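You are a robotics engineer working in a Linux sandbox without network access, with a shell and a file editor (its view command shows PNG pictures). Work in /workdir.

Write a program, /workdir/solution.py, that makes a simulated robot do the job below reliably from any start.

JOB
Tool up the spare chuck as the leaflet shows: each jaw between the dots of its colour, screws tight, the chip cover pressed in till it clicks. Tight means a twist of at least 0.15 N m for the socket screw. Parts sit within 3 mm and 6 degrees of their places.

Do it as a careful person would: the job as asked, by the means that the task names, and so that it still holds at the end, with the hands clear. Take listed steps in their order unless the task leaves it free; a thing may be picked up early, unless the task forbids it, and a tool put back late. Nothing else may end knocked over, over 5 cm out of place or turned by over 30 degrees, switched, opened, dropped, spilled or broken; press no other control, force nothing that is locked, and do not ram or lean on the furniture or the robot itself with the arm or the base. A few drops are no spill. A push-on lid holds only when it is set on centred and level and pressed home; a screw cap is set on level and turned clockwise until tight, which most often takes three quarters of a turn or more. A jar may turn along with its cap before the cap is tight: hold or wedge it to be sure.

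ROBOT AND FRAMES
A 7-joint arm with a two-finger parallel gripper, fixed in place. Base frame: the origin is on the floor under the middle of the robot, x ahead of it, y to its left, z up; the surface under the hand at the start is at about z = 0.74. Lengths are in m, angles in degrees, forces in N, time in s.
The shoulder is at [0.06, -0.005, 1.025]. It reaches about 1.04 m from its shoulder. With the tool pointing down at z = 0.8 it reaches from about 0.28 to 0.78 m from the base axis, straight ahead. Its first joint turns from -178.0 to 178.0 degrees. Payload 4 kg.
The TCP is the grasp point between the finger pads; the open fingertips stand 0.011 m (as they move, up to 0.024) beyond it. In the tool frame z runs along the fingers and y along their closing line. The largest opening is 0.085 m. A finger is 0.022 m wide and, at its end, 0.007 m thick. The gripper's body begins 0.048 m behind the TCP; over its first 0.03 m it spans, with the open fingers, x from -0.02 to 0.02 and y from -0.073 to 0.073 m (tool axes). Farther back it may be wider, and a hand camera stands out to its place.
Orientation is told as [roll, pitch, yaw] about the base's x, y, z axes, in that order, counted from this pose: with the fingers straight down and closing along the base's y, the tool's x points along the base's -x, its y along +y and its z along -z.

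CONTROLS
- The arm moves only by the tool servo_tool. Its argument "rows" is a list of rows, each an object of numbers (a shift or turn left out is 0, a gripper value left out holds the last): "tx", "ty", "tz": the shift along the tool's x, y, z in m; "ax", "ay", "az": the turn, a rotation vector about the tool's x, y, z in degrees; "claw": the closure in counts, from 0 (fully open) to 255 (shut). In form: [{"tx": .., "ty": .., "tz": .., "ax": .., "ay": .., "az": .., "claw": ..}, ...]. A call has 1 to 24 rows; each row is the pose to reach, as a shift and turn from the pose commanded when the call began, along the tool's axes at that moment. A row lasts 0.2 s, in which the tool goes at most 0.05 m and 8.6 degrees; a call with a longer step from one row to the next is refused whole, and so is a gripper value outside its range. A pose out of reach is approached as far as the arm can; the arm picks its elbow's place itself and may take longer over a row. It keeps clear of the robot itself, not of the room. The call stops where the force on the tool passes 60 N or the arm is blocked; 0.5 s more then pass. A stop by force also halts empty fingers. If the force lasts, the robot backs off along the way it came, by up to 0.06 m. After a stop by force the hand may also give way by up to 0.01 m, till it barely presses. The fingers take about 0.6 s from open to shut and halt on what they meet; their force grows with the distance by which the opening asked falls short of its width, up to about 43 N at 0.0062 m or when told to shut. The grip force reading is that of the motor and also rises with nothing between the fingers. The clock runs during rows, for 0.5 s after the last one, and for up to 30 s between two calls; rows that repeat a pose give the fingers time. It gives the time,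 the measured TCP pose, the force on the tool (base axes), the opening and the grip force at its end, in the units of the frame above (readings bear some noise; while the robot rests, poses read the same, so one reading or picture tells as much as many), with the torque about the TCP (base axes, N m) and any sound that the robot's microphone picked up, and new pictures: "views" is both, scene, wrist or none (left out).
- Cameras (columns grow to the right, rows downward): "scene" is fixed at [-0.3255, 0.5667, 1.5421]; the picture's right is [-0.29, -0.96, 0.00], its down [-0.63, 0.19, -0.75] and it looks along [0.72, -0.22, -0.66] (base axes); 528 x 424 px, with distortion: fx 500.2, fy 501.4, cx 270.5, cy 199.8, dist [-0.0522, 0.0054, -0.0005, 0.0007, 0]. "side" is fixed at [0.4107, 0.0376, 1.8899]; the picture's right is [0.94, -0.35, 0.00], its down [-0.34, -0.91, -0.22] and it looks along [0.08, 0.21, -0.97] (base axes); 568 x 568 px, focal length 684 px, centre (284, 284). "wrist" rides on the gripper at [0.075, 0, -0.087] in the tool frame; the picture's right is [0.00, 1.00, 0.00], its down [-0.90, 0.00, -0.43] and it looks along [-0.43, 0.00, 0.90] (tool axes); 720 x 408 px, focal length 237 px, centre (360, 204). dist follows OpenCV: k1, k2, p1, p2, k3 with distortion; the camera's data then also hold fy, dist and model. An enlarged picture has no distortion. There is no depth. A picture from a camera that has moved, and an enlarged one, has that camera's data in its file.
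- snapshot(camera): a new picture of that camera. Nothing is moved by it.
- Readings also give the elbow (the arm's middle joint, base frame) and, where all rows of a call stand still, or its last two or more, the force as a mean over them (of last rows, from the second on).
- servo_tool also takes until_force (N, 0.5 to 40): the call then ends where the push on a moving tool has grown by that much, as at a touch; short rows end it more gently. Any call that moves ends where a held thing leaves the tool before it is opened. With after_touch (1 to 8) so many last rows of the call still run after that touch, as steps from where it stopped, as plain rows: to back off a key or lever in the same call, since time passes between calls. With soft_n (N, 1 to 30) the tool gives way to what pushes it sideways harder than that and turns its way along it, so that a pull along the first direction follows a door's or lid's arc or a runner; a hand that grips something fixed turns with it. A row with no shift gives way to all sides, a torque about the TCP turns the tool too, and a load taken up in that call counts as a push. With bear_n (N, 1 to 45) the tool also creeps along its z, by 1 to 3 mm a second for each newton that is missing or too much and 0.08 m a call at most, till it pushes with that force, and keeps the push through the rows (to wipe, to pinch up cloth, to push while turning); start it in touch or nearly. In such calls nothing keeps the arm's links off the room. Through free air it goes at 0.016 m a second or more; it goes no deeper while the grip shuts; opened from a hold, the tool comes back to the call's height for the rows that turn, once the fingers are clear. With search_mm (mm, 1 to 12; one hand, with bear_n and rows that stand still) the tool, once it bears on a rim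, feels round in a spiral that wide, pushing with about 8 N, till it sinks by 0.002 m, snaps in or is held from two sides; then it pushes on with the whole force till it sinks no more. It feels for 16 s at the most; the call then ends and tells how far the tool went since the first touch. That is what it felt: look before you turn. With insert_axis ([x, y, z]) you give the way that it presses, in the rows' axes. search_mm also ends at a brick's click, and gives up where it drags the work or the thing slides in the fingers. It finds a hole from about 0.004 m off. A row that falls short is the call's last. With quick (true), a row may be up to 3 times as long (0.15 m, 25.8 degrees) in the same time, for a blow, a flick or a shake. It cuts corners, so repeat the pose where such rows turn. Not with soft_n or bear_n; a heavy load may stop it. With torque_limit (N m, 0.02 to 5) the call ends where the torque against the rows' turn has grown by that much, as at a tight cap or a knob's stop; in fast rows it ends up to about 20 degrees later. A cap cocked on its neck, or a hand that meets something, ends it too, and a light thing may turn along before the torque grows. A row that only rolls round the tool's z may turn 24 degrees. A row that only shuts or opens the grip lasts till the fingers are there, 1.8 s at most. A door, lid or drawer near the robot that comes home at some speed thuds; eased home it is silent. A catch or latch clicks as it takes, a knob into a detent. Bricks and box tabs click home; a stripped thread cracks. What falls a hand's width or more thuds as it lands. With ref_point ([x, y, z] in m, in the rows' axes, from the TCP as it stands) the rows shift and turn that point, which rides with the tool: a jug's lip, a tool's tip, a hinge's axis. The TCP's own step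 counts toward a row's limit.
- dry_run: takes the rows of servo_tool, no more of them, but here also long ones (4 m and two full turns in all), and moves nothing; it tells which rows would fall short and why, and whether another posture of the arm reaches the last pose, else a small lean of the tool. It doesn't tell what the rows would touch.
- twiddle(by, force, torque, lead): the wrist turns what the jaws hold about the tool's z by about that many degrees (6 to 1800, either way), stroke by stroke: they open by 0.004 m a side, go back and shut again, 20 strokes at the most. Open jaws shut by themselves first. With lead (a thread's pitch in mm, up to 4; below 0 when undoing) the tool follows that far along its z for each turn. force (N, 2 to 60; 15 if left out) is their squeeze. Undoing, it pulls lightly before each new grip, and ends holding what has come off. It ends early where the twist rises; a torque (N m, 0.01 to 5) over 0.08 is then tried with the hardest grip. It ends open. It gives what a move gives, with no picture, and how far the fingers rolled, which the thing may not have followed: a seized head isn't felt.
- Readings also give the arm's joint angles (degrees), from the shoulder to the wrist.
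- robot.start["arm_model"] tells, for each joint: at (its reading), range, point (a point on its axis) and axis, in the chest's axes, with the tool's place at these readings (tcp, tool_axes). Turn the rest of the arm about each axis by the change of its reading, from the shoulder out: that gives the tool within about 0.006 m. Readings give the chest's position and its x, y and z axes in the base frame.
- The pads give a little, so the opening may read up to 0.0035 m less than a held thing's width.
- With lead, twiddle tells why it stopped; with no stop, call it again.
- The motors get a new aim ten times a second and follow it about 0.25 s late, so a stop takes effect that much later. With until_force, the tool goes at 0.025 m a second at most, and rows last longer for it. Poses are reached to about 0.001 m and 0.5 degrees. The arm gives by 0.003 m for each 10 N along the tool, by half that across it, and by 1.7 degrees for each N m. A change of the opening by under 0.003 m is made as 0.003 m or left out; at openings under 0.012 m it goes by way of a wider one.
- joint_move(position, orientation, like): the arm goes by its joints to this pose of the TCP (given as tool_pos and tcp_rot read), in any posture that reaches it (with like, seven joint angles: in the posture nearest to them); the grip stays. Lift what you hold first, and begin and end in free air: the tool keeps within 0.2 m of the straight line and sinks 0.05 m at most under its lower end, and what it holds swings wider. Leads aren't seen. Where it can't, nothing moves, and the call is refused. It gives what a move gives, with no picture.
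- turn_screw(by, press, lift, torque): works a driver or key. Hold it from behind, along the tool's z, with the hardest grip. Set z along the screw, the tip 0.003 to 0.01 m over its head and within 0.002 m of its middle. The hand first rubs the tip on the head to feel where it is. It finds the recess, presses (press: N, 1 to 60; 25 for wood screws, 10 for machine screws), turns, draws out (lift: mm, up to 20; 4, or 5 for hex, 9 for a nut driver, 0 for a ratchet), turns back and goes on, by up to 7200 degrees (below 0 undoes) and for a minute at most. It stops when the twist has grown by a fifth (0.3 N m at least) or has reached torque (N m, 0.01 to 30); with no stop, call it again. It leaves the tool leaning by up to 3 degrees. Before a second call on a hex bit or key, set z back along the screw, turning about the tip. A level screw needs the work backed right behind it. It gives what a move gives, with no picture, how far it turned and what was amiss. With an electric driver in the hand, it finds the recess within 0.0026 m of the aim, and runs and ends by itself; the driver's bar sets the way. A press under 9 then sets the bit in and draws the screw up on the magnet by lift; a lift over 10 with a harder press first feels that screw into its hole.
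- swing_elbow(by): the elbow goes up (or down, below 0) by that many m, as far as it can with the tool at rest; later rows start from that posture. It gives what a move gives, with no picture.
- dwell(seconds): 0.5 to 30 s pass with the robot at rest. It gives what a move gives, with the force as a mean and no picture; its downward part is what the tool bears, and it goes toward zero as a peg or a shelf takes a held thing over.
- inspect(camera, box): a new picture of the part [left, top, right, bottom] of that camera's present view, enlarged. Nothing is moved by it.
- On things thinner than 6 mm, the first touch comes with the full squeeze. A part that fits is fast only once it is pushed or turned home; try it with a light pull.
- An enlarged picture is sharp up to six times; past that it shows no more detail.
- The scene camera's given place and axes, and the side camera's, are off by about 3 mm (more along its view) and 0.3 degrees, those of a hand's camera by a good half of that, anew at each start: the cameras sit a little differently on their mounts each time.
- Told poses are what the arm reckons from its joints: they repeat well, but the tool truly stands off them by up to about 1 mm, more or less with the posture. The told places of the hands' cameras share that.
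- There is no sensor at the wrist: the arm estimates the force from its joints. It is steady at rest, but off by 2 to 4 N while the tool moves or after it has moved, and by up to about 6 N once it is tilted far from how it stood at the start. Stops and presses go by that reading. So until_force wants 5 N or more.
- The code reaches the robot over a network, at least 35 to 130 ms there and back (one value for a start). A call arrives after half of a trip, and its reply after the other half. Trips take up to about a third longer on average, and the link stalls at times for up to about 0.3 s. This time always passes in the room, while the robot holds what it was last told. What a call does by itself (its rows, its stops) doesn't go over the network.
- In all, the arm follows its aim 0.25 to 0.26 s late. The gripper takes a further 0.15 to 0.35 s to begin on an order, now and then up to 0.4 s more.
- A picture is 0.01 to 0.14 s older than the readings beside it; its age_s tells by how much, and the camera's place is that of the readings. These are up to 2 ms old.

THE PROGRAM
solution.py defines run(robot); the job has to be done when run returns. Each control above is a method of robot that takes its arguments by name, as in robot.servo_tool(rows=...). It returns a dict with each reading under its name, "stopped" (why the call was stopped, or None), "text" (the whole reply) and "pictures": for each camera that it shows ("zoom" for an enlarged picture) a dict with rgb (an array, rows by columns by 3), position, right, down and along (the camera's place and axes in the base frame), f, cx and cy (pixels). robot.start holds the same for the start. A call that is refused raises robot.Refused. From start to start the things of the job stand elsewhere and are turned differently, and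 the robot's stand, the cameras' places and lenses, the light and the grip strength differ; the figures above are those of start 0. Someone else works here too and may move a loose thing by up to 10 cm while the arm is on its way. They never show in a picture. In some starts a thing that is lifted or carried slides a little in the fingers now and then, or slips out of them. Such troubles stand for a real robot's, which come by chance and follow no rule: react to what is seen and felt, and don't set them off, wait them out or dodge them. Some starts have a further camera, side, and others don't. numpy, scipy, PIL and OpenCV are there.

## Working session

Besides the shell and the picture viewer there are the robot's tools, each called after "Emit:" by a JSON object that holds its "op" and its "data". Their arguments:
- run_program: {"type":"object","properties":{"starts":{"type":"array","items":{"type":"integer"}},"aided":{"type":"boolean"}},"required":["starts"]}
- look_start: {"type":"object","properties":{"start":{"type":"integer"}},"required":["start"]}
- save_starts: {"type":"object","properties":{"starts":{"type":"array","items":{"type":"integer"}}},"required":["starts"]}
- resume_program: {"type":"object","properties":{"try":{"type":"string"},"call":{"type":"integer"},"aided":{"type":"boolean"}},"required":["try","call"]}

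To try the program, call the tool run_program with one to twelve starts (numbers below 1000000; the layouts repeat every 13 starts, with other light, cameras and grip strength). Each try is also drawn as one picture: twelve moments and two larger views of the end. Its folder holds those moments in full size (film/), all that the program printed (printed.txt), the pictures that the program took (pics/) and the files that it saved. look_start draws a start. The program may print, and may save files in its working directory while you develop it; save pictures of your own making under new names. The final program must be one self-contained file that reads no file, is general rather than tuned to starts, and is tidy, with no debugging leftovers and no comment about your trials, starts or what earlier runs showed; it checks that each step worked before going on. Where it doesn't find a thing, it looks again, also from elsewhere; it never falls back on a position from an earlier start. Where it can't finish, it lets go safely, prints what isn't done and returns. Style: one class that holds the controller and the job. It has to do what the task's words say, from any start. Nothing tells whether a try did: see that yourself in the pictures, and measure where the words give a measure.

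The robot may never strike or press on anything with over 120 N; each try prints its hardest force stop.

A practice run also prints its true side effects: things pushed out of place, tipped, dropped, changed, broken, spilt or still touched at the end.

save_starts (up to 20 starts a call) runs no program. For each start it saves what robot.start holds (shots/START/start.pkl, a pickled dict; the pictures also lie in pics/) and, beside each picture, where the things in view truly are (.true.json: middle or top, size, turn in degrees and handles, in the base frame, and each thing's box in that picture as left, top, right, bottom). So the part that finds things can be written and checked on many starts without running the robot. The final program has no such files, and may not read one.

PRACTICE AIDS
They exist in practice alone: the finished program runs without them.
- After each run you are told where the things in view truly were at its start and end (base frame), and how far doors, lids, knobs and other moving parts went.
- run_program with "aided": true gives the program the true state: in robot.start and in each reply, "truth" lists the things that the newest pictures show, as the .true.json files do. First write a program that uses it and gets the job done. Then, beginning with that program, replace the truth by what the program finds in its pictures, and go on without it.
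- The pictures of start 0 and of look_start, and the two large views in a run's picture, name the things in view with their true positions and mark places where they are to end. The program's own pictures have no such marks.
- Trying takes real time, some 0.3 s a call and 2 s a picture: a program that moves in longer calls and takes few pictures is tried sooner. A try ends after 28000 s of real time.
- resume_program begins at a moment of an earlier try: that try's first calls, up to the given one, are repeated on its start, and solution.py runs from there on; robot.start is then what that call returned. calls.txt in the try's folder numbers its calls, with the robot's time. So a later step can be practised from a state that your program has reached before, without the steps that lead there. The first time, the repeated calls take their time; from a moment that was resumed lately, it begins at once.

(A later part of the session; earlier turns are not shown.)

Emit:
{"op": "resume_program", "data": {"try": "017_start4", "call": 286, "aided": true}}

```text
start 4: the program ran to its end; ended at 866 s after 301 calls; force stops 0; side effects: jaw screw is still touched; picture: runs/019_start4/film.png
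truly, at the start (base frame, m): jaw key middle [0.333, 0.072, 0.748], turned -44.0 degrees; top jaw middle [0.456, -0.055, 0.758], turned -34.0 degrees; stop post middle [0.347, -0.147, 0.765], turned 144.0 degrees; jaw key middle [0.396, -0.046, 0.748], turned 6.0 degrees; top jaw middle [0.426, 0.032, 0.758], turned -1.0 degrees; stop post middle [0.351, -0.462, 0.765], turned 127.0 degrees; jaw key middle [0.561, 0.141, 0.748], turned 160.0 degrees; top jaw middle [0.616, 0.143, 0.758], turned 26.0 degrees; stop post middle [0.431, -0.566, 0.765], turned 37.0 degrees; socket screw middle [0.423, -0.35, 0.762], turned -92.0 degrees; socket screw middle [0.421, -0.402, 0.762], turned -92.0 degrees; socket screw middle [0.419, -0.454, 0.762], turned -92.0 degrees; chip cover middle [0.586, 0.029, 0.755], turned -43.0 degrees
truly, at the end (base frame, m): top jaw middle [0.563, -0.2, 0.838], turned 1.0 degrees; stop post middle [0.347, -0.147, 0.765], turned 144.0 degrees; top jaw middle [0.484, -0.154, 0.838], turned 120.0 degrees; stop post middle [0.351, -0.462, 0.765], turned 127.0 degrees; top jaw middle [0.483, -0.246, 0.838], turned -120.0 degrees; stop post middle [0.431, -0.566, 0.765], turned 37.0 degrees; socket screw middle [0.423, -0.35, 0.762], turned -92.0 degrees; socket screw middle [0.421, -0.402, 0.762], turned -92.0 degrees; socket screw middle [0.576, -0.2, 0.829], turned 85.0 degrees; chip cover middle [0.51, -0.2, 0.817], turned -57.0 degrees; t-handle hex key middle [0.606, -0.356, 0.803], turned -76.0 degrees; hex key holder middle [0.606, -0.356, 0.76], turned -76.0 degrees; leaflet middle [0.787, -0.256, 0.873], turned -95.0 degrees; chuck parts holder middle [0.451, -0.403, 0.75], turned -92.0 degrees
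[91.0]
0 0.04 *-2/-0.04 *-4/0.08 *0/0.01 -18/-0.02 -18/-0.18 -18/-0.07 -18/-0.12
0 0.07 *-13/0.10 *-16/0.14 -18/-0.10 *-9/0.10 -18/-0.04 -18/0.02 *-5/0.06
0 0.1 *-5/0.08 -18/0.01 -18/0.06 -18/-0.09 -18/0.06 -18/0.00 -18/0.02
0 0.13 -18/0.10 -18/-0.21 -18/0.15 -18/-0.02 -18/-0.11 -18/0.01 -18/0.06
1 0.15 *-3/0.04 *-3/-0.04 *-2/0.02 *-4/-0.02 *-1/0.03 *-2/0.06 *-1/0.09
1 0.19 *-2/0.09 *-3/0.04 *-2/0.07 *-3/0.10 -17/0.15 *-3/0.11 *-2/0.06
1 0.22 *-6/0.15 *-4/0.19 -17/0.13 *-6/0.13 *-5/0.16 *-3/0.11 *-6/0.16
1 0.25 *-6/0.06 -18/0.12 *-6/0.21 *-5/0.17 -17/0.19 -18/0.25 -18/0.12
1 0.28 *-8/0.17 *-8/0.29 *-8/0.16 -18/0.09 *-8/0.18 -17/0.18 -17/0.12
[85.0]
END 587 865.5
```

```bash
cd /workdir && wc -l src/*.py && cat src/a_geometry.py src/b_kinds.py
```

```text
  185 src/a_geometry.py
  103 src/b_kinds.py
  372 src/c_vision.py
  243 src/d_motion.py
  159 src/e_plan.py
  252 src/f_hands.py
  147 src/g_job.py
  174 src/z_dev.py
 1635 total
"""Tools up the spare chuck: chip cover, jaw keys, top jaws, screws and stop posts.

Things are found with the wrist camera, by colour and by fitting the edges of their shapes.
Poses are 4 x 4 matrices in metres; shapes are written down in millimetres; angles are degrees.
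"""
from itertools import permutations, product
from types import SimpleNamespace as Record

import cv2
import numpy as np
from numpy.linalg import inv, norm
from scipy.spatial import ConvexHull
from scipy.spatial.transform import Rotation

MM = 0.001
BENCH = 0.74
UP = np.array([0.0, 0.0, 1.0])


# ---------------------------------------------------------------- poses

def pose(at=(0, 0, 0), roll=0, pitch=0, yaw=0):
    matrix = np.eye(4)
    matrix[:3, :3] = Rotation.from_euler("xyz", (roll, pitch, yaw), degrees=True).as_matrix()
    matrix[:3, 3] = at
    return matrix


def twisted(shift, turn):
    """The pose of a shift and a rotation vector."""
    matrix = np.eye(4)
    matrix[:3, :3] = Rotation.from_rotvec(turn, degrees=True).as_matrix()
    matrix[:3, 3] = shift
    return matrix


def turn_of(matrix):
    return Rotation.from_matrix(matrix[:3, :3]).as_rotvec(degrees=True)


def shifted(matrix, shift):
    moved = matrix.copy()
    moved[:3, 3] += shift
    return moved


def apply(matrix, points):
    return np.asarray(points) @ matrix[:3, :3].T + matrix[:3, 3]


def heading(vector):
    return np.degrees(np.arctan2(vector[1], vector[0]))


def along(angle):
    return np.array([np.cos(np.radians(angle)), np.sin(np.radians(angle)), 0.0])


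def wrapped(angle):
    return (angle + 180) % 360 - 180


def lean(matrix):
    """The angle between a frame's z axis and the vertical."""
    return np.degrees(np.arccos(min(1.0, abs(matrix[2, 2]))))


# ---------------------------------------------------------------- shapes

def circle(radius, x=0, y=0, sides=24):
    angles = np.arange(sides) * 2 * np.pi / sides
    return np.c_[np.cos(angles), np.sin(angles)] * radius / np.cos(np.pi / sides) ** 0.7 + (x, y)


def oblong(x0, x1, half):
    return np.array([(x0, -half), (x1, -half), (x1, half), (x0, half)], float)


def ring(outline, z):
    return np.c_[outline, np.full(len(outline), z)]


def prism(outline, z0, z1, chamfer=0):
    """The corners of an upright prism over a convex, anticlockwise outline."""
    sides = np.roll(outline, -1, 0) - outline
    after = sides[:, ::-1] * (-1, 1) / norm(sides, axis=1)[:, None]
    before = np.roll(after, 1, 0)
    inner = outline + chamfer * (before + after) / (1 + (before * after).sum(1))[:, None]
    return np.vstack([ring(inner, z0), ring(outline, z0 + chamfer),
                      ring(outline, z1 - chamfer), ring(inner, z1)])


def shape(solids, marks=(), spacing=2.0):
    """A union of convex solids with flat marks on upward faces: its planes and points along its edges."""
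    hulls = [ConvexHull(solid * MM) for solid in solids]
    planes = [np.unique(hull.equations.round(7), axis=0) for hull in hulls]
    edges = [(a * MM, b * MM, UP, UP, -1) for mark in marks for a, b in zip(mark, np.roll(mark, 1, 0))]
    for index, hull in enumerate(hulls):
        for face, (corners, neighbours) in enumerate(zip(hull.simplices, hull.neighbors)):
            for opposite, other in enumerate(neighbours):
                left, right = hull.equations[[face, other], :3]
                if other > face and left @ right < 0.9999:
                    edges.append((*hull.points[np.delete(corners, opposite)], left, right, index))
    rows = []
    for a, b, left, right, index in edges:
        length = norm(b - a)
        count = max(1, round(length / (spacing * MM)))
        if length > 0.7 * MM and (length > 1.5 * MM or left @ right < 0.9 or index < 0):
            rows += [np.r_[a + (b - a) * (k + 0.5) / count, (b - a) / length, left, right, index]
                     for k in range(count)]
    rows = np.array(rows)
    for index, faces in enumerate(planes):
        height = rows[:, :3] @ faces[:, :3].T + faces[:, 3]
        buried = (height.max(1) < 1e-5) & ((height > -1e-5).sum(1) < 2)
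        rows = rows[~(buried & (rows[:, 12] >= 0) & (rows[:, 12] != index))]
    corners = [hull.points[hull.vertices] for hull in hulls]
    every = np.vstack(corners)
    centre = (every.min(0) + every.max(0)) / 2
    return Record(points=rows[:, :3], tangents=rows[:, 3:6], left=rows[:, 6:9], right=rows[:, 9:12],
                  crease=((rows[:, 6:9] * rows[:, 9:12]).sum(1) < 0.9) | (rows[:, 12] < 0),
                  planes=planes, corners=corners, every=every, middle=centre,
                  radius=norm(every - centre, axis=1).max())


def distance(form, points):
    """How far points (in the shape's frame) lie outside a shape; below zero inside it."""
    return np.min([(points @ faces[:, :3].T + faces[:, 3]).max(1) for faces in form.planes], axis=0)


def hidden(form, eye, points, margin):
    """Which points the shape, grown by the margin, hides from the eye (all in the shape's frame)."""
    result = np.zeros(len(points), bool)
    for faces in form.planes:
        start = faces[:, :3] @ eye + faces[:, 3] - margin
        rate = (points - eye) @ faces[:, :3].T
        when = -start / np.where(np.abs(rate) < 1e-12, 1e-12, rate)
        enter = np.where(rate < 0, when, 0).max(1)
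        result |= enter < np.where(rate >= 0, when, 1).min(1).clip(max=1)
    return result


def resting(form, roll=0, pitch=0):
    """The pose of a shape that rests, so turned, on the plane z = 0 with its middle over the origin."""
    turned = pose(roll=roll, pitch=pitch)
    x, y, _ = apply(turned, form.middle)
    return shifted(turned, (-x, -y, -apply(turned, form.every)[:, 2].min()))


def middle(part):
    return apply(part.at, part.form.middle)


def chuck_shape():
    solids = [prism(circle(100, sides=48), -70, -58), prism(circle(79.5, sides=48), -60, 0, 1)]
    marks = [ring(circle(18.9), 0)]
    for angle in (0, 120, 240):
        station = pose(yaw=angle)
        solids.append(apply(station, prism(oblong(24, 81.8, 15), -8, 10)))
        marks += [apply(station, mark) for mark in (
            ring(oblong(32.9, 47.1, 11), 10), ring(circle(4.7, 66, 0, 12), 10),
            ring(circle(6.5, 64, 25, 16), 0), ring(circle(6.5, 64, -25, 16), 0),
            ring(circle(5.7, *60 * along(60)[:2], 16), 0))]
    return shape(solids, marks, spacing=4)


def jaw_shape():
    def outline(back):
        return np.array([(-40, -5), (-35, -15), (back, -15), (back, 15), (-35, 15), (-40, 5)])
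    return shape([prism(outline(14), 0, 18, 0.7), prism(outline(-16), 0, 36, 0.7)], [ring(circle(5.1, sides=16), 18)])


HOLDER_HOLES = [(x, y) for x in (-52, 0, 52) for y in (-30, 30)]
CHUCK = chuck_shape()
HOLDER = shape([prism(oblong(-75, 75, 52), 0, 20)], [ring(circle(5.3, x, y, 10), 20) for x, y in HOLDER_HOLES], 5)
HEX_KEY = shape([prism(oblong(-45, 45, 40), 0, 40), prism(circle(3.5, sides=6), 40, 102),
                 prism(circle(38, sides=12), 102, 120)], spacing=5)  # with room for the handle at any turn
LEAFLET = shape([np.array([(x, y, z) for x in (-210, 210) for y, z in ((0, 0), (134, 265), (193, 0))], float)],
                spacing=10)
COVER = shape([prism(circle(18, sides=32), 0, 8), prism(circle(21, sides=32), 7.2, 10.5, 0.8),
               prism(circle(8), 8, 30, 1.4)])
KEY = shape([prism(oblong(-6, 6, 10), 0, 16, 0.95)], spacing=1.5)
JAW = jaw_shape()
SCREW = shape([prism(circle(3.7, sides=16), 0, 27, 1.2), prism(circle(6.5), 25, 33, 0.4)],
              [ring(circle(3.6, sides=12), 33)])
POST = shape([prism(circle(5), 0, 14, 0.8), prism(circle(8), 12, 51, 1)])

# A kind of part: its shape and colour; the turns (roll, pitch) in which it can rest, the usual one first;
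# the turns that leave it the same; its seat at a station of the chuck; how far it slides in and how much of
# that it may drop (mm); and its grips. A grip is the axis pinched (None: any across z), the width, two corners
# of the face that the pads meet, and how far the fingertips may pass the nearest point of that face (mm).
ANY_YAW = [(0, 0, yaw) for yaw in range(0, 360, 15)]
JAW_TRAITS = dict(
    form=JAW, rests=((0, 0), (90, 0), (-90, 0), (0, 90), (180, 0), (180, 31)), same=[(0, 0, 0)],
    seat=pose((0.066, 0, 0.01)), stroke=9, drop=0,
    grips=((1, 30, (-28, 0, 2), (-16, 0, 36), (25, 18, 12)), (0, 24, (-28, -5, 19), (-28, 5, 36), (14, 10)),
           (0, 54, (-13, -5, 0), (-13, 5, 18), (13, 9)), (1, 30, (-20, 0, 0), (12, 0, 18), (15, 10)),
           (2, 18, (-14, -15, 9), (10, 15, 9), (16, 10))))
KINDS = {
    "chip cover": Record(
        form=COVER, colour="dark", rests=((0, 0), (180, 0), (0, 125)), same=ANY_YAW,
        seat=pose((0, 0, -0.008)), stroke=8, drop=0,
        grips=((None, 16, (0, 0, 16), (0, 0, 29), (13, 9)), (None, 42, (0, 0, 7.5), (0, 0, 10), (10, 7)))),
    "jaw key": Record(
        form=KEY, colour="grey", rests=((0, 0), (90, 0), (0, 90)), same=list(product((0, 180), (0,), (0, 180))),
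        seat=pose((0.04, 0, 0.003)), stroke=7, drop=0,
        grips=((1, 20, (-5, 0, 1), (5, 0, 15), (6.5, 5, 9)), (0, 12, (0, -9, 1), (0, 9, 15), (6.5, 5, 9)),
               (2, 16, (-5, -9, 8), (5, 9, 8), (8, 6)))),
    "red jaw": Record(colour="red", **JAW_TRAITS),
    "blue jaw": Record(colour="blue", **JAW_TRAITS),
    "yellow jaw": Record(colour="yellow", **JAW_TRAITS),
    "screw": Record(
        form=SCREW, colour="dark", rests=((0, 83), (180, 0)), same=ANY_YAW,
        seat=pose((0.066, 0, 0.0095)), stroke=18.5, drop=9,
        grips=((None, 14, (0, 0, 25), (0, 0, 33), (10, 7)), (2, 33, (-2, -2, 16.5), (2, 2, 16.5), (8, 6)),
               (None, 7.4, (0, 0, 2), (0, 0, 12), (12, 8)))),
    "stop post": Record(
        form=POST, colour="yellow", rests=((0, 0), (0, 90), (180, 0)), same=ANY_YAW,
        seat=pose((0.03, 0.052, -0.012)), stroke=12, drop=3,
        grips=((None, 16, (0, 0, 26), (0, 0, 50), (22, 16, 11)), (2, 51, (-3, -3, 25.5), (3, 3, 25.5), (9, 7)),
               (None, 16, (0, 0, 13), (0, 0, 30), (14, 9)))),
}
TILTS = (0, 7, -7, 14, -14, 22, -22, 32, -32, 42, -42, 52, -52, 62, -62)
TIGHT = 0.15  # N m
SWING, HEAD_ROOM = 26, 0.019  # a stroke on a screw goes this far to each side, and back at this opening
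WOOD = np.array([0.28, -0.38, 4.75])  # the bench's colour: log of red / green, of blue / green and of green


# ---------------------------------------------------------------- the hand

FULL_OPENING = 0.0851
PAD = 0.011  # half the width of a finger
TOOL_DOWN = pose(pitch=180)
CAMERA_MOUNT = pose((0.075, 0, -0.087), pitch=-25.5) @ pose(yaw=90)
CAMERA_FOCAL, CAMERA_SIZE = 237.0, np.array([720, 408])


def fingertip(opening):
    """How far the fingertips stand beyond the TCP at this opening."""
    return 0.011 + 0.93 * (np.sqrt(0.057 ** 2 - (opening / 2 - 0.005) ** 2) - 0.043)


def claw(opening):
    return int(np.clip(round(255 * (1 - opening / FULL_OPENING)), 0, 255))


def hand_boxes(opening, tip=None):
    """The hand as boxes (low corner, high corner) in the tool frame; the first six are the fingers."""
    y, z = opening / 2 / MM, (tip or fingertip(opening)) / MM
    finger = [((-11, y, z - 38), (11, y + 7, z)), ((-11, y + 7, z - 45), (11, y + 14, z - 7)),
              ((-19, y, z - 60), (19, y + 33, z - 37))]
    mirrored = [((lo[0], -hi[1], lo[2]), (hi[0], -lo[1], hi[2])) for lo, hi in finger]
    body = [((-20, -73, -110), (20, 73, z - 60)), ((-54, -42, -127), (40, 42, -78)),
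            ((0, -46, -175), (98, 46, -80)), ((-48, -48, -380), (48, 48, -120))]
    return np.array(finger + mirrored + body) * MM


def box_corners(boxes):
    picks = np.indices((2, 2, 2)).reshape(3, -1).T
    return boxes[:, picks, np.arange(3)]


def finger_shape(opening):
    """The fingers, as far as needed to tell what they hide."""
    boxes = hand_boxes(opening)[:6]
    planes = [np.vstack([np.c_[-np.eye(3), lo], np.c_[np.eye(3), -hi]]) for lo, hi in boxes]
    return Record(planes=planes, corners=list(box_corners(boxes)), middle=np.zeros(3), radius=0.1)


class ChuckSetter:
    """Drives the arm and does the job. A step that goes wrong raises RuntimeError and is tried again."""

    def __init__(self, robot):
        self.robot = robot
        self.reply = self.tool = None
        self.read(robot.start)
        model = robot.start["arm_model"]
        shoulder, elbow, wrist = np.array(model["point"])[[1, 3, 5]]
        self.shoulder = shoulder @ np.array(robot.start["chest axes"]) + robot.start["chest position"]
        self.links = norm(elbow - shoulder), norm(wrist - elbow), norm(model["tcp"] - wrist)
        self.mount = CAMERA_MOUNT
        self.wood = WOOD
        self.bench = BENCH
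        self.chuck = self.stations = None
        self.fixtures, self.spots, self.steps, self.loose = [], [], [], []
        self.bare_views = []  # pictures of the chuck with nothing on it
        self.held = None
        self.missing = {}  # for a kind of part, the point where one was last
        self.failed = []  # tool poses from which a pick did not work
```

```bash
cd /workdir && cat src/c_vision.py
```

```text
    # ------------------------------------------------------------ pictures

    def develop(self, picture, tool, opening):
        """A picture with the hand's pose, prepared for finding edges and colours."""
        rgb = picture["rgb"].astype(np.float32)
        red, green, blue = cv2.split(np.log(cv2.GaussianBlur(rgb, (0, 0), 0.8) + 6))
        tone = np.dstack([red - green, blue - green, green])
        sample = tone[::4, ::4]
        woody = (np.abs(sample[..., :2] - WOOD[:2]) < (0.14, 0.2)).all(2)
        if woody.mean() > 0.2:
            self.wood = np.median(sample[woody], axis=0)
        u, v, light = cv2.split((tone - self.wood).astype(np.float32))
        neutral = (v > 0.2) & (v < 0.5) & (u < -0.08)
        colours = {
            "red": (u > 0.3) & (u + v > 0.28),
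            "orange": (u > 0.27) & (u + v < 0.28),
            "blue": (v > 0.5) & (u < -0.3),
            "yellow": ((v < -0.24) & (u < 0.27)) | ((u + 0.5 * v < -0.15) & (v < 0.24) & (light > 0.2)),
            "dark": (neutral & (light < -0.1)) | ((light < -1.0) & (np.abs(v - 0.2) < 0.35) & (u < 0.25)),
            "grey": neutral & (light > -0.25),
            "wood": (np.abs(u + 0.4 * v) < 0.08) & (np.abs(v) < 0.19) & (light > -0.9),
            "paper": (v > 0.12) & (u < -0.1) & (light > 0.2),
        }
        return Record(tool=tool, fingers=(finger_shape(opening), tool), colours=colours, focal=picture["f"],
                      centre=np.array([picture["cx"], picture["cy"]]) - 0.5, size=np.array(rgb.shape[1::-1]),
                      soft=cv2.GaussianBlur(np.sqrt(rgb), (0, 0), 0.9))

    def eye(self, view):
        return (view.tool @ self.mount)[:3, 3]

    def project(self, view, points):
        local = apply(inv(view.tool @ self.mount), points)
        return local[..., :2] / np.maximum(local[..., 2:], 0.01) * view.focal + view.centre

    def locate(self, view, pixel, height):
        """The point at this height that a pixel shows."""
        camera = view.tool @ self.mount
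        ray = camera[:3, :3] @ np.r_[(pixel - view.centre) / view.focal, 1]
        return camera[:3, 3] + ray * (height - camera[2, 3]) / min(ray[2], -0.05)

    def in_sight(self, view, points, blockers=()):
        """Which points lie in the picture, with neither a finger nor one of the blockers in front."""
        pixels = self.project(view, points)
        seen = ((pixels > 3) & (pixels < view.size - 4)).all(1)
        eye = self.eye(view)
        for form, at in (view.fingers, *blockers):
            back = inv(at)
            seen[seen] = ~hidden(form, apply(back, eye), apply(back, points[seen]), 0.7 * MM)
        return seen

    def silhouette(self, view, things, grow=0):
        """The mask of the pixels that some placed shapes cover."""
        mask = np.zeros(view.size[::-1], np.uint8)
        for form, at in things:
            for corners in form.corners:
                pixels = self.project(view, apply(at, corners)).clip(-9000, 9000)
                hull = cv2.convexHull(pixels.round().astype(np.int32))
                cv2.fillConvexPoly(mask, hull, 1)
                if grow:
                    cv2.polylines(mask, [hull], True, 1, 2 * grow)
        return mask > 0

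    def colour_share(self, views, part, at, blockers):
        """How much of the upper side of a part, so placed, these pictures show in its colour."""
        points = apply(at, part.form.points + 0.2 * (part.form.middle - part.form.points))
        points = points[points[:, 2] > np.median(points[:, 2]) + MM]
        hits = [np.zeros(0)]
        for view in views:
            columns, rows = self.project(view, points[self.in_sight(view, points, blockers)]).round().astype(int).T
            hits.append(view.colours[KINDS[part.kind].colour][rows, columns])
        hits = np.concatenate(hits)
        return hits.mean() if len(hits) else 0.0

    # ------------------------------------------------------------ fitting shapes to edges

    def outline(self, view, form, at, blockers=()):
        """Points on the visible edges of a placed shape, and the edges' directions."""
        eye = apply(inv(at), self.eye(view))
        sight = eye - form.points
        left, right = (sight * form.left).sum(1) > 0, (sight * form.right).sum(1) > 0
        keep = (left != right) | (left & form.crease)
        keep[keep] = ~hidden(form, eye, form.points[keep], -0.15 * MM)
        keep[keep] = self.in_sight(view, apply(at, form.points[keep]), blockers)
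        return apply(at, form.points[keep]), form.tangents[keep] @ at[:3, :3].T

    def probe(self, view, form, at, axes, blockers):
        """Edge pixels, their normals, and how they move with the shape (6) and the camera mount (6)."""
        points, tangents = self.outline(view, form, at, blockers)
        pixels = self.project(view, points)
        runs = self.project(view, points + 1e-4 * tangents) - pixels
        normals = runs[:, ::-1] * (1, -1) / np.maximum(norm(runs, axis=1), 1e-9)[:, None]
        slope = np.stack([((self.project(view, points + 1e-5 * axis) - pixels) * normals).sum(1) / 1e-5
                          for axis in np.eye(3)], 1)
        columns = []
        for frame, sign in ((axes, 1), (view.tool @ self.mount, -1)):
            moment = np.radians(np.cross(points - frame[:3, 3], slope))
            columns += [sign * slope @ frame[:3, :3], sign * moment @ frame[:3, :3]]
        return pixels, normals, np.hstack(columns)

    @staticmethod
    def contrast(view, pixels, normals, offsets):
        """The picture's contrast across each edge, at these offsets along its normal."""
        step = offsets[1] - offsets[0]
        offsets = np.r_[offsets[0] - step, offsets, offsets[-1] + step]
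        line = pixels[:, None] + offsets[:, None] * normals[:, None]
        side = normals[:, None, ::-1] * (1.2, -1.2)
        values = sum(cv2.remap(view.soft, (line + k * side).astype(np.float32), None, cv2.INTER_LINEAR,
                               borderMode=cv2.BORDER_REPLICATE) for k in (-1, 0, 1)) / 3
        return norm(values[:, 2:] - values[:, :-2], axis=2)

    def fit(self, views, form, guess, slack, axes=None, blockers=(), calibrate=False):
        """Moves a shape until its edges lie on those of the pictures.

        slack tells how unsure the guess is, along (mm) and about (degrees) the axes, which are upright
        and through the shape's middle unless given. Returns the pose and the share of its edges found.
        """
        axes = pose(apply(guess, form.middle)) if axes is None else axes
        mount_slack = (2, 2, 2, 0.3, 0.3, 0.3) if calibrate else (0,) * 6
        sigma = np.r_[slack, mount_slack] * np.tile(np.repeat((MM, 1), 3), 2)
        mount, state, share = self.mount, np.zeros(12), 0.0
        at = guess
        for scale, span in ((1, 0), (0.3, 0), (0, 3), (0, 2), (0, 1.5)):
            probes = [(view, *self.probe(view, form, at, axes, blockers)) for view in views]
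            probes = [probe for probe in probes if len(probe[1])]
            if sum(len(probe[1]) for probe in probes) < 12:
                break
            slopes = np.vstack([probe[3] for probe in probes]) * sigma
            span = span or np.clip(2.5 * scale * np.sqrt((slopes ** 2).sum(1).mean()), 3, 80)
            offsets = np.linspace(-span, span, 2 * int(min(2 * span, 24)) + 1)
            strength = np.vstack([self.contrast(*probe[:3], offsets) for probe in probes])
            if scale:
                state += self.vote(slopes, offsets, strength, scale, state)
            else:
                change, share = self.adjust(slopes, offsets, strength, state)
                state += change
            move = state * sigma
            at = axes @ twisted(move[:3], move[3:6]) @ inv(axes) @ guess
            self.mount = mount @ twisted(move[6:9], move[9:])
        return at, share

    @staticmethod
    def vote(slopes, offsets, strength, scale, state):
        """Of many trial moves, the one that brings the most edge points onto contrast."""
        some = slice(None, None, 1 + len(slopes) // 300)
        merit = cv2.GaussianBlur((strength / (strength + 0.6))[some], (9, 1), 1.5)
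        merit = np.pad(merit, ((0, 0), (1, 1)), constant_values=np.median(merit))
        trials = np.random.default_rng(0).normal(size=(1200, 12)) * np.linspace(0, 1.3 * scale, 1200)[:, None] ** 0.5
        trials *= (scale / 1.3) ** 0.5 * slopes.any(0)
        index = np.rint((slopes[some] @ trials.T - offsets[0]) / (offsets[1] - offsets[0])).astype(int)
        score = np.take_along_axis(merit, index.clip(-1, len(offsets)) + 1, 1).mean(0)
        return trials[np.argmax(score - 0.003 * ((trials + state) ** 2).sum(1))]

    @staticmethod
    def adjust(slopes, offsets, strength, state):
        """The least-squares move onto the nearest contrast peaks, and the share of points that fit it."""
        rows = np.arange(len(slopes))
        peak = np.argmax((strength * np.exp(-0.5 * (offsets / offsets[-1]) ** 2))[:, 1:-1], 1) + 1
        before, top, after = (strength[rows, peak + k] for k in (-1, 0, 1))
        found = (top > 0.1) & (top >= before) & (top >= after)
        error = offsets[peak] + 0.25 * ((before - after) / np.minimum(before - 2 * top + after, -1e-6)).clip(-1, 1)
        change = np.zeros(12)
        for _ in range(4):
            weight = found * top / (top + 0.2) / (1 + ((error - slopes @ change) / (0.3 * offsets[-1])) ** 2)
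            weighted = slopes.T * weight * 0.3
            change = np.linalg.solve(weighted @ slopes + np.eye(12), weighted @ error - state)
        return change, np.mean(found & (np.abs(error - slopes @ change) < 1))

    # ------------------------------------------------------------ finding the fixed things

    @staticmethod
    def blobs(mask):
        """Area, centre and box (left, top, width, height) of each patch in a mask."""
        _, _, stats, centres = cv2.connectedComponentsWithStats(mask.astype(np.uint8), connectivity=4)
        return [(stat[4], centre, stat[:4]) for stat, centre in zip(stats[1:], centres[1:]) if stat[4] >= 12]

    def dot_pairs(self, view):
        """For each pair of like dots: its colour, and the chuck's centre and station angle that it suggests."""
        pairs = []
        for colour in ("red", "blue", "yellow"):
            dots = []
            for area, pixel, _ in self.blobs(view.colours[colour]):
                dot = self.locate(view, pixel, self.bench + 0.07)
                if 0.005 < np.sqrt(area) * norm(dot - self.eye(view)) / view.focal < 0.018:
                    dots.append(dot)
            for first, second in permutations(dots, 2):
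                if abs(norm(second - first) - 0.05) < 0.004:
                    angle = heading(second - first) - 90
                    pairs.append((colour, (first + second) / 2 - 0.064 * along(angle), angle))
        return pairs

    def spot_chuck(self, views):
        """The chuck's pose and the angle of each colour's station on it, or None."""
        pairs = [pair for view in views for pair in self.dot_pairs(view)]
        for _, centre, angle in pairs:
            stations = {colour: 120 * round(wrapped(turn - angle) / 120) for colour, other, turn in pairs
                        if norm(other - centre) < 0.015 and abs(wrapped(3 * (turn - angle))) < 25}
            if len(set(stations.values())) == 3:
                at, share = self.fit(views, CHUCK, pose(centre, yaw=angle), (4, 4, 0, 0, 0, 3))
                if share > 0.15:
                    return at, stations
        return None

    def chart(self, views, colour, height):
        """Outlines of the patches of the plane at this height that most pictures show in this colour."""
        steps = np.arange(-0.55, 0.55, 0.003)
        cells = np.dstack([*np.meshgrid(steps, steps), np.zeros((len(steps),) * 2)]) + (*self.chuck[:2, 3], height)
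        total, seen = np.zeros((2, *cells.shape[:2]))
        for view in views:
            layer = view.colours[colour].astype(np.uint8)
            layer[self.silhouette(view, [(CHUCK, self.chuck)], 3)] = 0
            layer[self.silhouette(view, [view.fingers], 3) | view.colours["orange"]] = 2
            value = cv2.remap(layer, self.project(view, cells).astype(np.float32), None, cv2.INTER_NEAREST,
                              borderValue=2)
            total += value == 1
            seen += value < 2
        mask = cv2.morphologyEx((total > 0.6 * seen).astype(np.uint8), cv2.MORPH_OPEN, np.ones((2, 2)))
        contours = cv2.findContours(mask, cv2.RETR_EXTERNAL, cv2.CHAIN_APPROX_NONE)[0]
        return [cells[line[:, 0, 1], line[:, 0, 0], :2].astype(np.float32) for line in contours if len(line) > 50]

    def best_fit(self, views, form, guesses, slack):
        """The best fit from several guesses, as a list that is empty if there is no fair one."""
        fits = [self.fit(views, form, guess, slack, blockers=[(CHUCK, self.chuck)]) for guess in guesses]
        return [(form, at) for at, share in sorted(fits, key=lambda fit: -fit[1])[:1] if share > 0.1]

    def find_fixtures(self, views):
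        """The parts holder, the hex key in its holder and the leaflet, as placed shapes."""
        fixtures = []
        for form, height, size in ((HOLDER, 0.02, (0.104, 0.15)), (HEX_KEY, 0.04, (0.08, 0.09))):
            guesses = []
            for patch in self.chart(views, "blue", self.bench + height):
                centre, sides, angle = cv2.minAreaRect(patch)
                if np.abs(np.sort(sides) - size).max() < 0.03:
                    guesses += [pose((*centre, self.bench), yaw=angle + turn) for turn in (0, 90)]
            fixtures += self.best_fit(views, form, guesses, (5, 5, 0, 0, 0, 4))
        patches = [patch for patch in self.chart(views, "paper", self.bench) if norm(np.ptp(patch, axis=0)) > 0.1]
        guesses = []
        if patches:
            hull = cv2.convexHull(np.vstack(patches))
            hull = cv2.approxPolyDP(hull, 0.008, True)[:, 0].astype(float)
            for first, second in zip(hull, np.roll(hull, 1, 0)):
                yaw = heading(second - first) + 180
                if norm(second - first) > 0.15 and apply(inv(pose((*first, 0), yaw=yaw)), self.chuck[:3, 3])[1] < 0:
                    guesses += [pose((*end, self.bench), yaw=yaw) @ pose((side * 0.21, 0, 0))
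                                for end, side in ((first, -1), (second, 1))]
        return fixtures + self.best_fit(views, LEAFLET, guesses, (8, 4, 0, 0, 0, 2))

    def find_spots(self, views):
        """Points on the open bench, within easy reach, where a part may be set down."""
        disc = np.vstack([ring(circle(radius, sides=12), 0) for radius in (15, 30, 50)]) * MM
        spots, centre = [], heading(self.chuck[:3, 3] - self.shoulder)
        for radius, turn in product((0.42, 0.47, 0.52, 0.57, 0.62), range(-60, 61, 5)):
            spot = np.r_[self.shoulder[:2], self.bench] + radius * along(centre + turn)
            bare = np.zeros(len(disc), bool)
            for view in views:
                seen = self.in_sight(view, spot + disc)
                columns, rows = self.project(view, spot + disc[seen]).round().astype(int).T
                bare[seen] |= view.colours["wood"][rows, columns]
            if bare.all():
                spots.append(spot)
        return spots

    # ------------------------------------------------------------ finding the parts

    def placings(self, view, kind, signed, box, floor, rest):
        """Where in the box a part so resting covers a mask best: one placing, and one turned well away from it."""
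        form, half = KINDS[kind].form, 22
        rested = resting(form, *rest)
        pixel = box[:2] + (box[2:] - 1) / 2
        height = floor + apply(rested, form.middle)[2]
        spot = self.locate(view, pixel, height)
        reach = np.ptp(self.project(view, spot + form.radius * np.vstack([np.eye(3), -np.eye(3)])), axis=0).max() / 2
        scale = min(1.5, 16 / reach)
        size = (box[2:] * scale / 2).astype(int) + half + 4
        patch = cv2.warpAffine(signed, np.c_[np.eye(2) * scale, size - pixel * scale], tuple(2 * size + 1))
        solids = [apply(rested, corners) for corners in form.corners]
        if form is KEY:  # its sides mirror the bench: only the upper face is grey
            solids = [corners[corners[:, 2] > corners[:, 2].max() - MM] for corners in solids]
        results = []
        for yaw in range(0, 1 if KINDS[kind].same is ANY_YAW and lean(rested) < 1 else 180 if form is KEY else 360, 15):
            at = pose((*spot[:2], floor), yaw=yaw)
            inside = np.zeros((2 * half + 1,) * 2, np.uint8)
            for corners in solids:
                pixels = (self.project(view, apply(at, corners)) - pixel) * scale + half
                cv2.fillConvexPoly(inside, cv2.convexHull(np.rint(pixels * 16).astype(np.int32)), 1, shift=4)
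            rim = cv2.dilate(inside, np.ones((5, 5))) - inside
            kernel = (inside / inside.sum() - rim / rim.sum()).astype(np.float32) / 2
            _, match, _, corner = cv2.minMaxLoc(cv2.matchTemplate(patch, kernel, cv2.TM_CCORR))
            results.append((match, yaw, at, pixel + (np.array(corner) + half - size) / scale))
        results.sort(key=lambda result: -result[0])
        others = [result for result in results if abs(wrapped(result[1] - results[0][1])) > 60]
        return [Record(kind=kind, form=form, match=match, usual=rest in KINDS[kind].rests[:1], astray=False,
                       at=shifted(at @ rested, self.locate(view, centre, height) - spot))
                for match, _, at, centre in results[:1] + others[:1]]

    def holder_holes(self):
        """The bottoms of the parts holder's holes."""
        return [apply(at, (x * MM, y * MM, 0.006)) for form, at in self.fixtures if form is HOLDER
                for x, y in HOLDER_HOLES]

    def holder_hole(self, point, within):
        return next((hole for hole in self.holder_holes() if norm((hole - point)[:2]) < within), None)

    def explain(self, view, colour, signed, box, blockers):
        """The part that explains a patch of colour best, or None."""
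        spot = self.locate(view, box[:2] + box[2:] / 2, self.bench + 0.03)
        hole = self.holder_hole(spot, 0.014)
        raised = any(form is HOLDER and distance(form, apply(inv(at), [spot - 0.02 * UP]))[0] < 0
                     for form, at in self.fixtures)
        options = [option for kind, traits in KINDS.items() if traits.colour == colour for rest in traits.rests
                   for option in self.placings(view, kind, signed, box, self.bench + 0.02 * raised, rest)]
        if colour == "dark" and hole is not None:
            options = [option for option in options if option.usual]
            for option in self.placings(view, "screw", signed, box, hole[2], (0, 0)):
                option.at, option.match = pose(hole), option.match + 0.2
                options.append(option)
        options.sort(key=lambda option: -option.match - 0.1 * option.usual)
        parts = [option for option in options[:5] if option.match > max(0.5, options[0].match - 0.15)
                 and self.confirm(view, option, blockers)]
        return max(parts, key=lambda part: part.score, default=None)

    def confirm(self, view, part, blockers):
        """Fits a supposed part to the picture's edges and scores it; false if it cannot be there."""
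        points = apply(part.at, part.form.points[::4])
        depth = min(distance(form, apply(inv(at), points)).min() for form, at in blockers)
        if depth < -0.005 and self.holder_hole(part.at[:3, 3], 0.001) is None:
            return False
        if self.in_sight(view, points, blockers).mean() < 0.45:
            return False
        part.at, part.share = self.fit([view], part.form, part.at, (1.5, 1.5, 0, 0, 0, 5), blockers=blockers)
        part.score = part.match + part.share + 0.12 * part.usual
        return part.share > 0.2 and part.score > 1.0

    def detect(self, view):
        """All loose parts that a picture shows."""
        blockers = self.obstacles(loose=False)
        covered = self.silhouette(view, [view.fingers, *(thing for thing in blockers if thing[0] is not HOLDER)], 2)
        holder = self.silhouette(view, [thing for thing in blockers if thing[0] is HOLDER], 3)
        drab = ((view.colours["dark"] | view.colours["grey"]) & ~covered).astype(np.uint8)
        _, labels, stats, centres = cv2.connectedComponentsWithStats(drab, connectivity=4)
        floor = np.array([self.patch_width(view, stat[4], centre) > 0.07 for stat, centre in zip(stats, centres)])
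        floor = cv2.dilate(floor[labels] * drab, np.ones((5, 5))) > 0
        ground = view.colours["wood"] | (view.colours["blue"] & holder)
        parts = []
        for colour in ("red", "blue", "yellow", "dark", "grey"):
            mask = view.colours[colour]
            masked = mask & (covered | floor | (holder & (colour == "blue")))
            if colour == "grey":
                masked |= mask & self.silhouette(view, [(part.form, part.at) for part in parts], 2)
            tried = set()
            while True:
                signed = np.where(mask, ~masked, -1.0 * ground).astype(np.float32)
                boxes = [box for area, pixel, box in self.blobs(mask & ~masked)
                         if 0.007 < self.patch_width(view, area, pixel) < 0.08 and tuple(box) not in tried]
                tried |= {tuple(box) for box in boxes}
                fresh = [part for box in boxes if (part := self.explain(view, colour, signed, box, blockers))]
                if not fresh:
                    break
                masked |= self.silhouette(view, [(part.form, part.at) for part in fresh], 3) & mask
                parts += fresh
        return [part for part in parts if norm(part.at[:2, 3] - self.shoulder[:2]) < 1.0]

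    def patch_width(self, view, area, pixel):
        """The side of the square, on the bench, that covers as many pixels."""
        spot = self.locate(view, pixel, self.bench + 0.015)
        return np.sqrt(area) * apply(inv(view.tool @ self.mount), spot)[2] / view.focal

    def obstacles(self, loose=True, but=None):
        """The placed shapes on the bench."""
        parts = self.fitted() + (self.loose if loose else [])
        fixed = [] if self.chuck is None else [(CHUCK, self.chuck), *self.fixtures]
        return fixed + [(part.form, part.at) for part in parts if part is not but]
```

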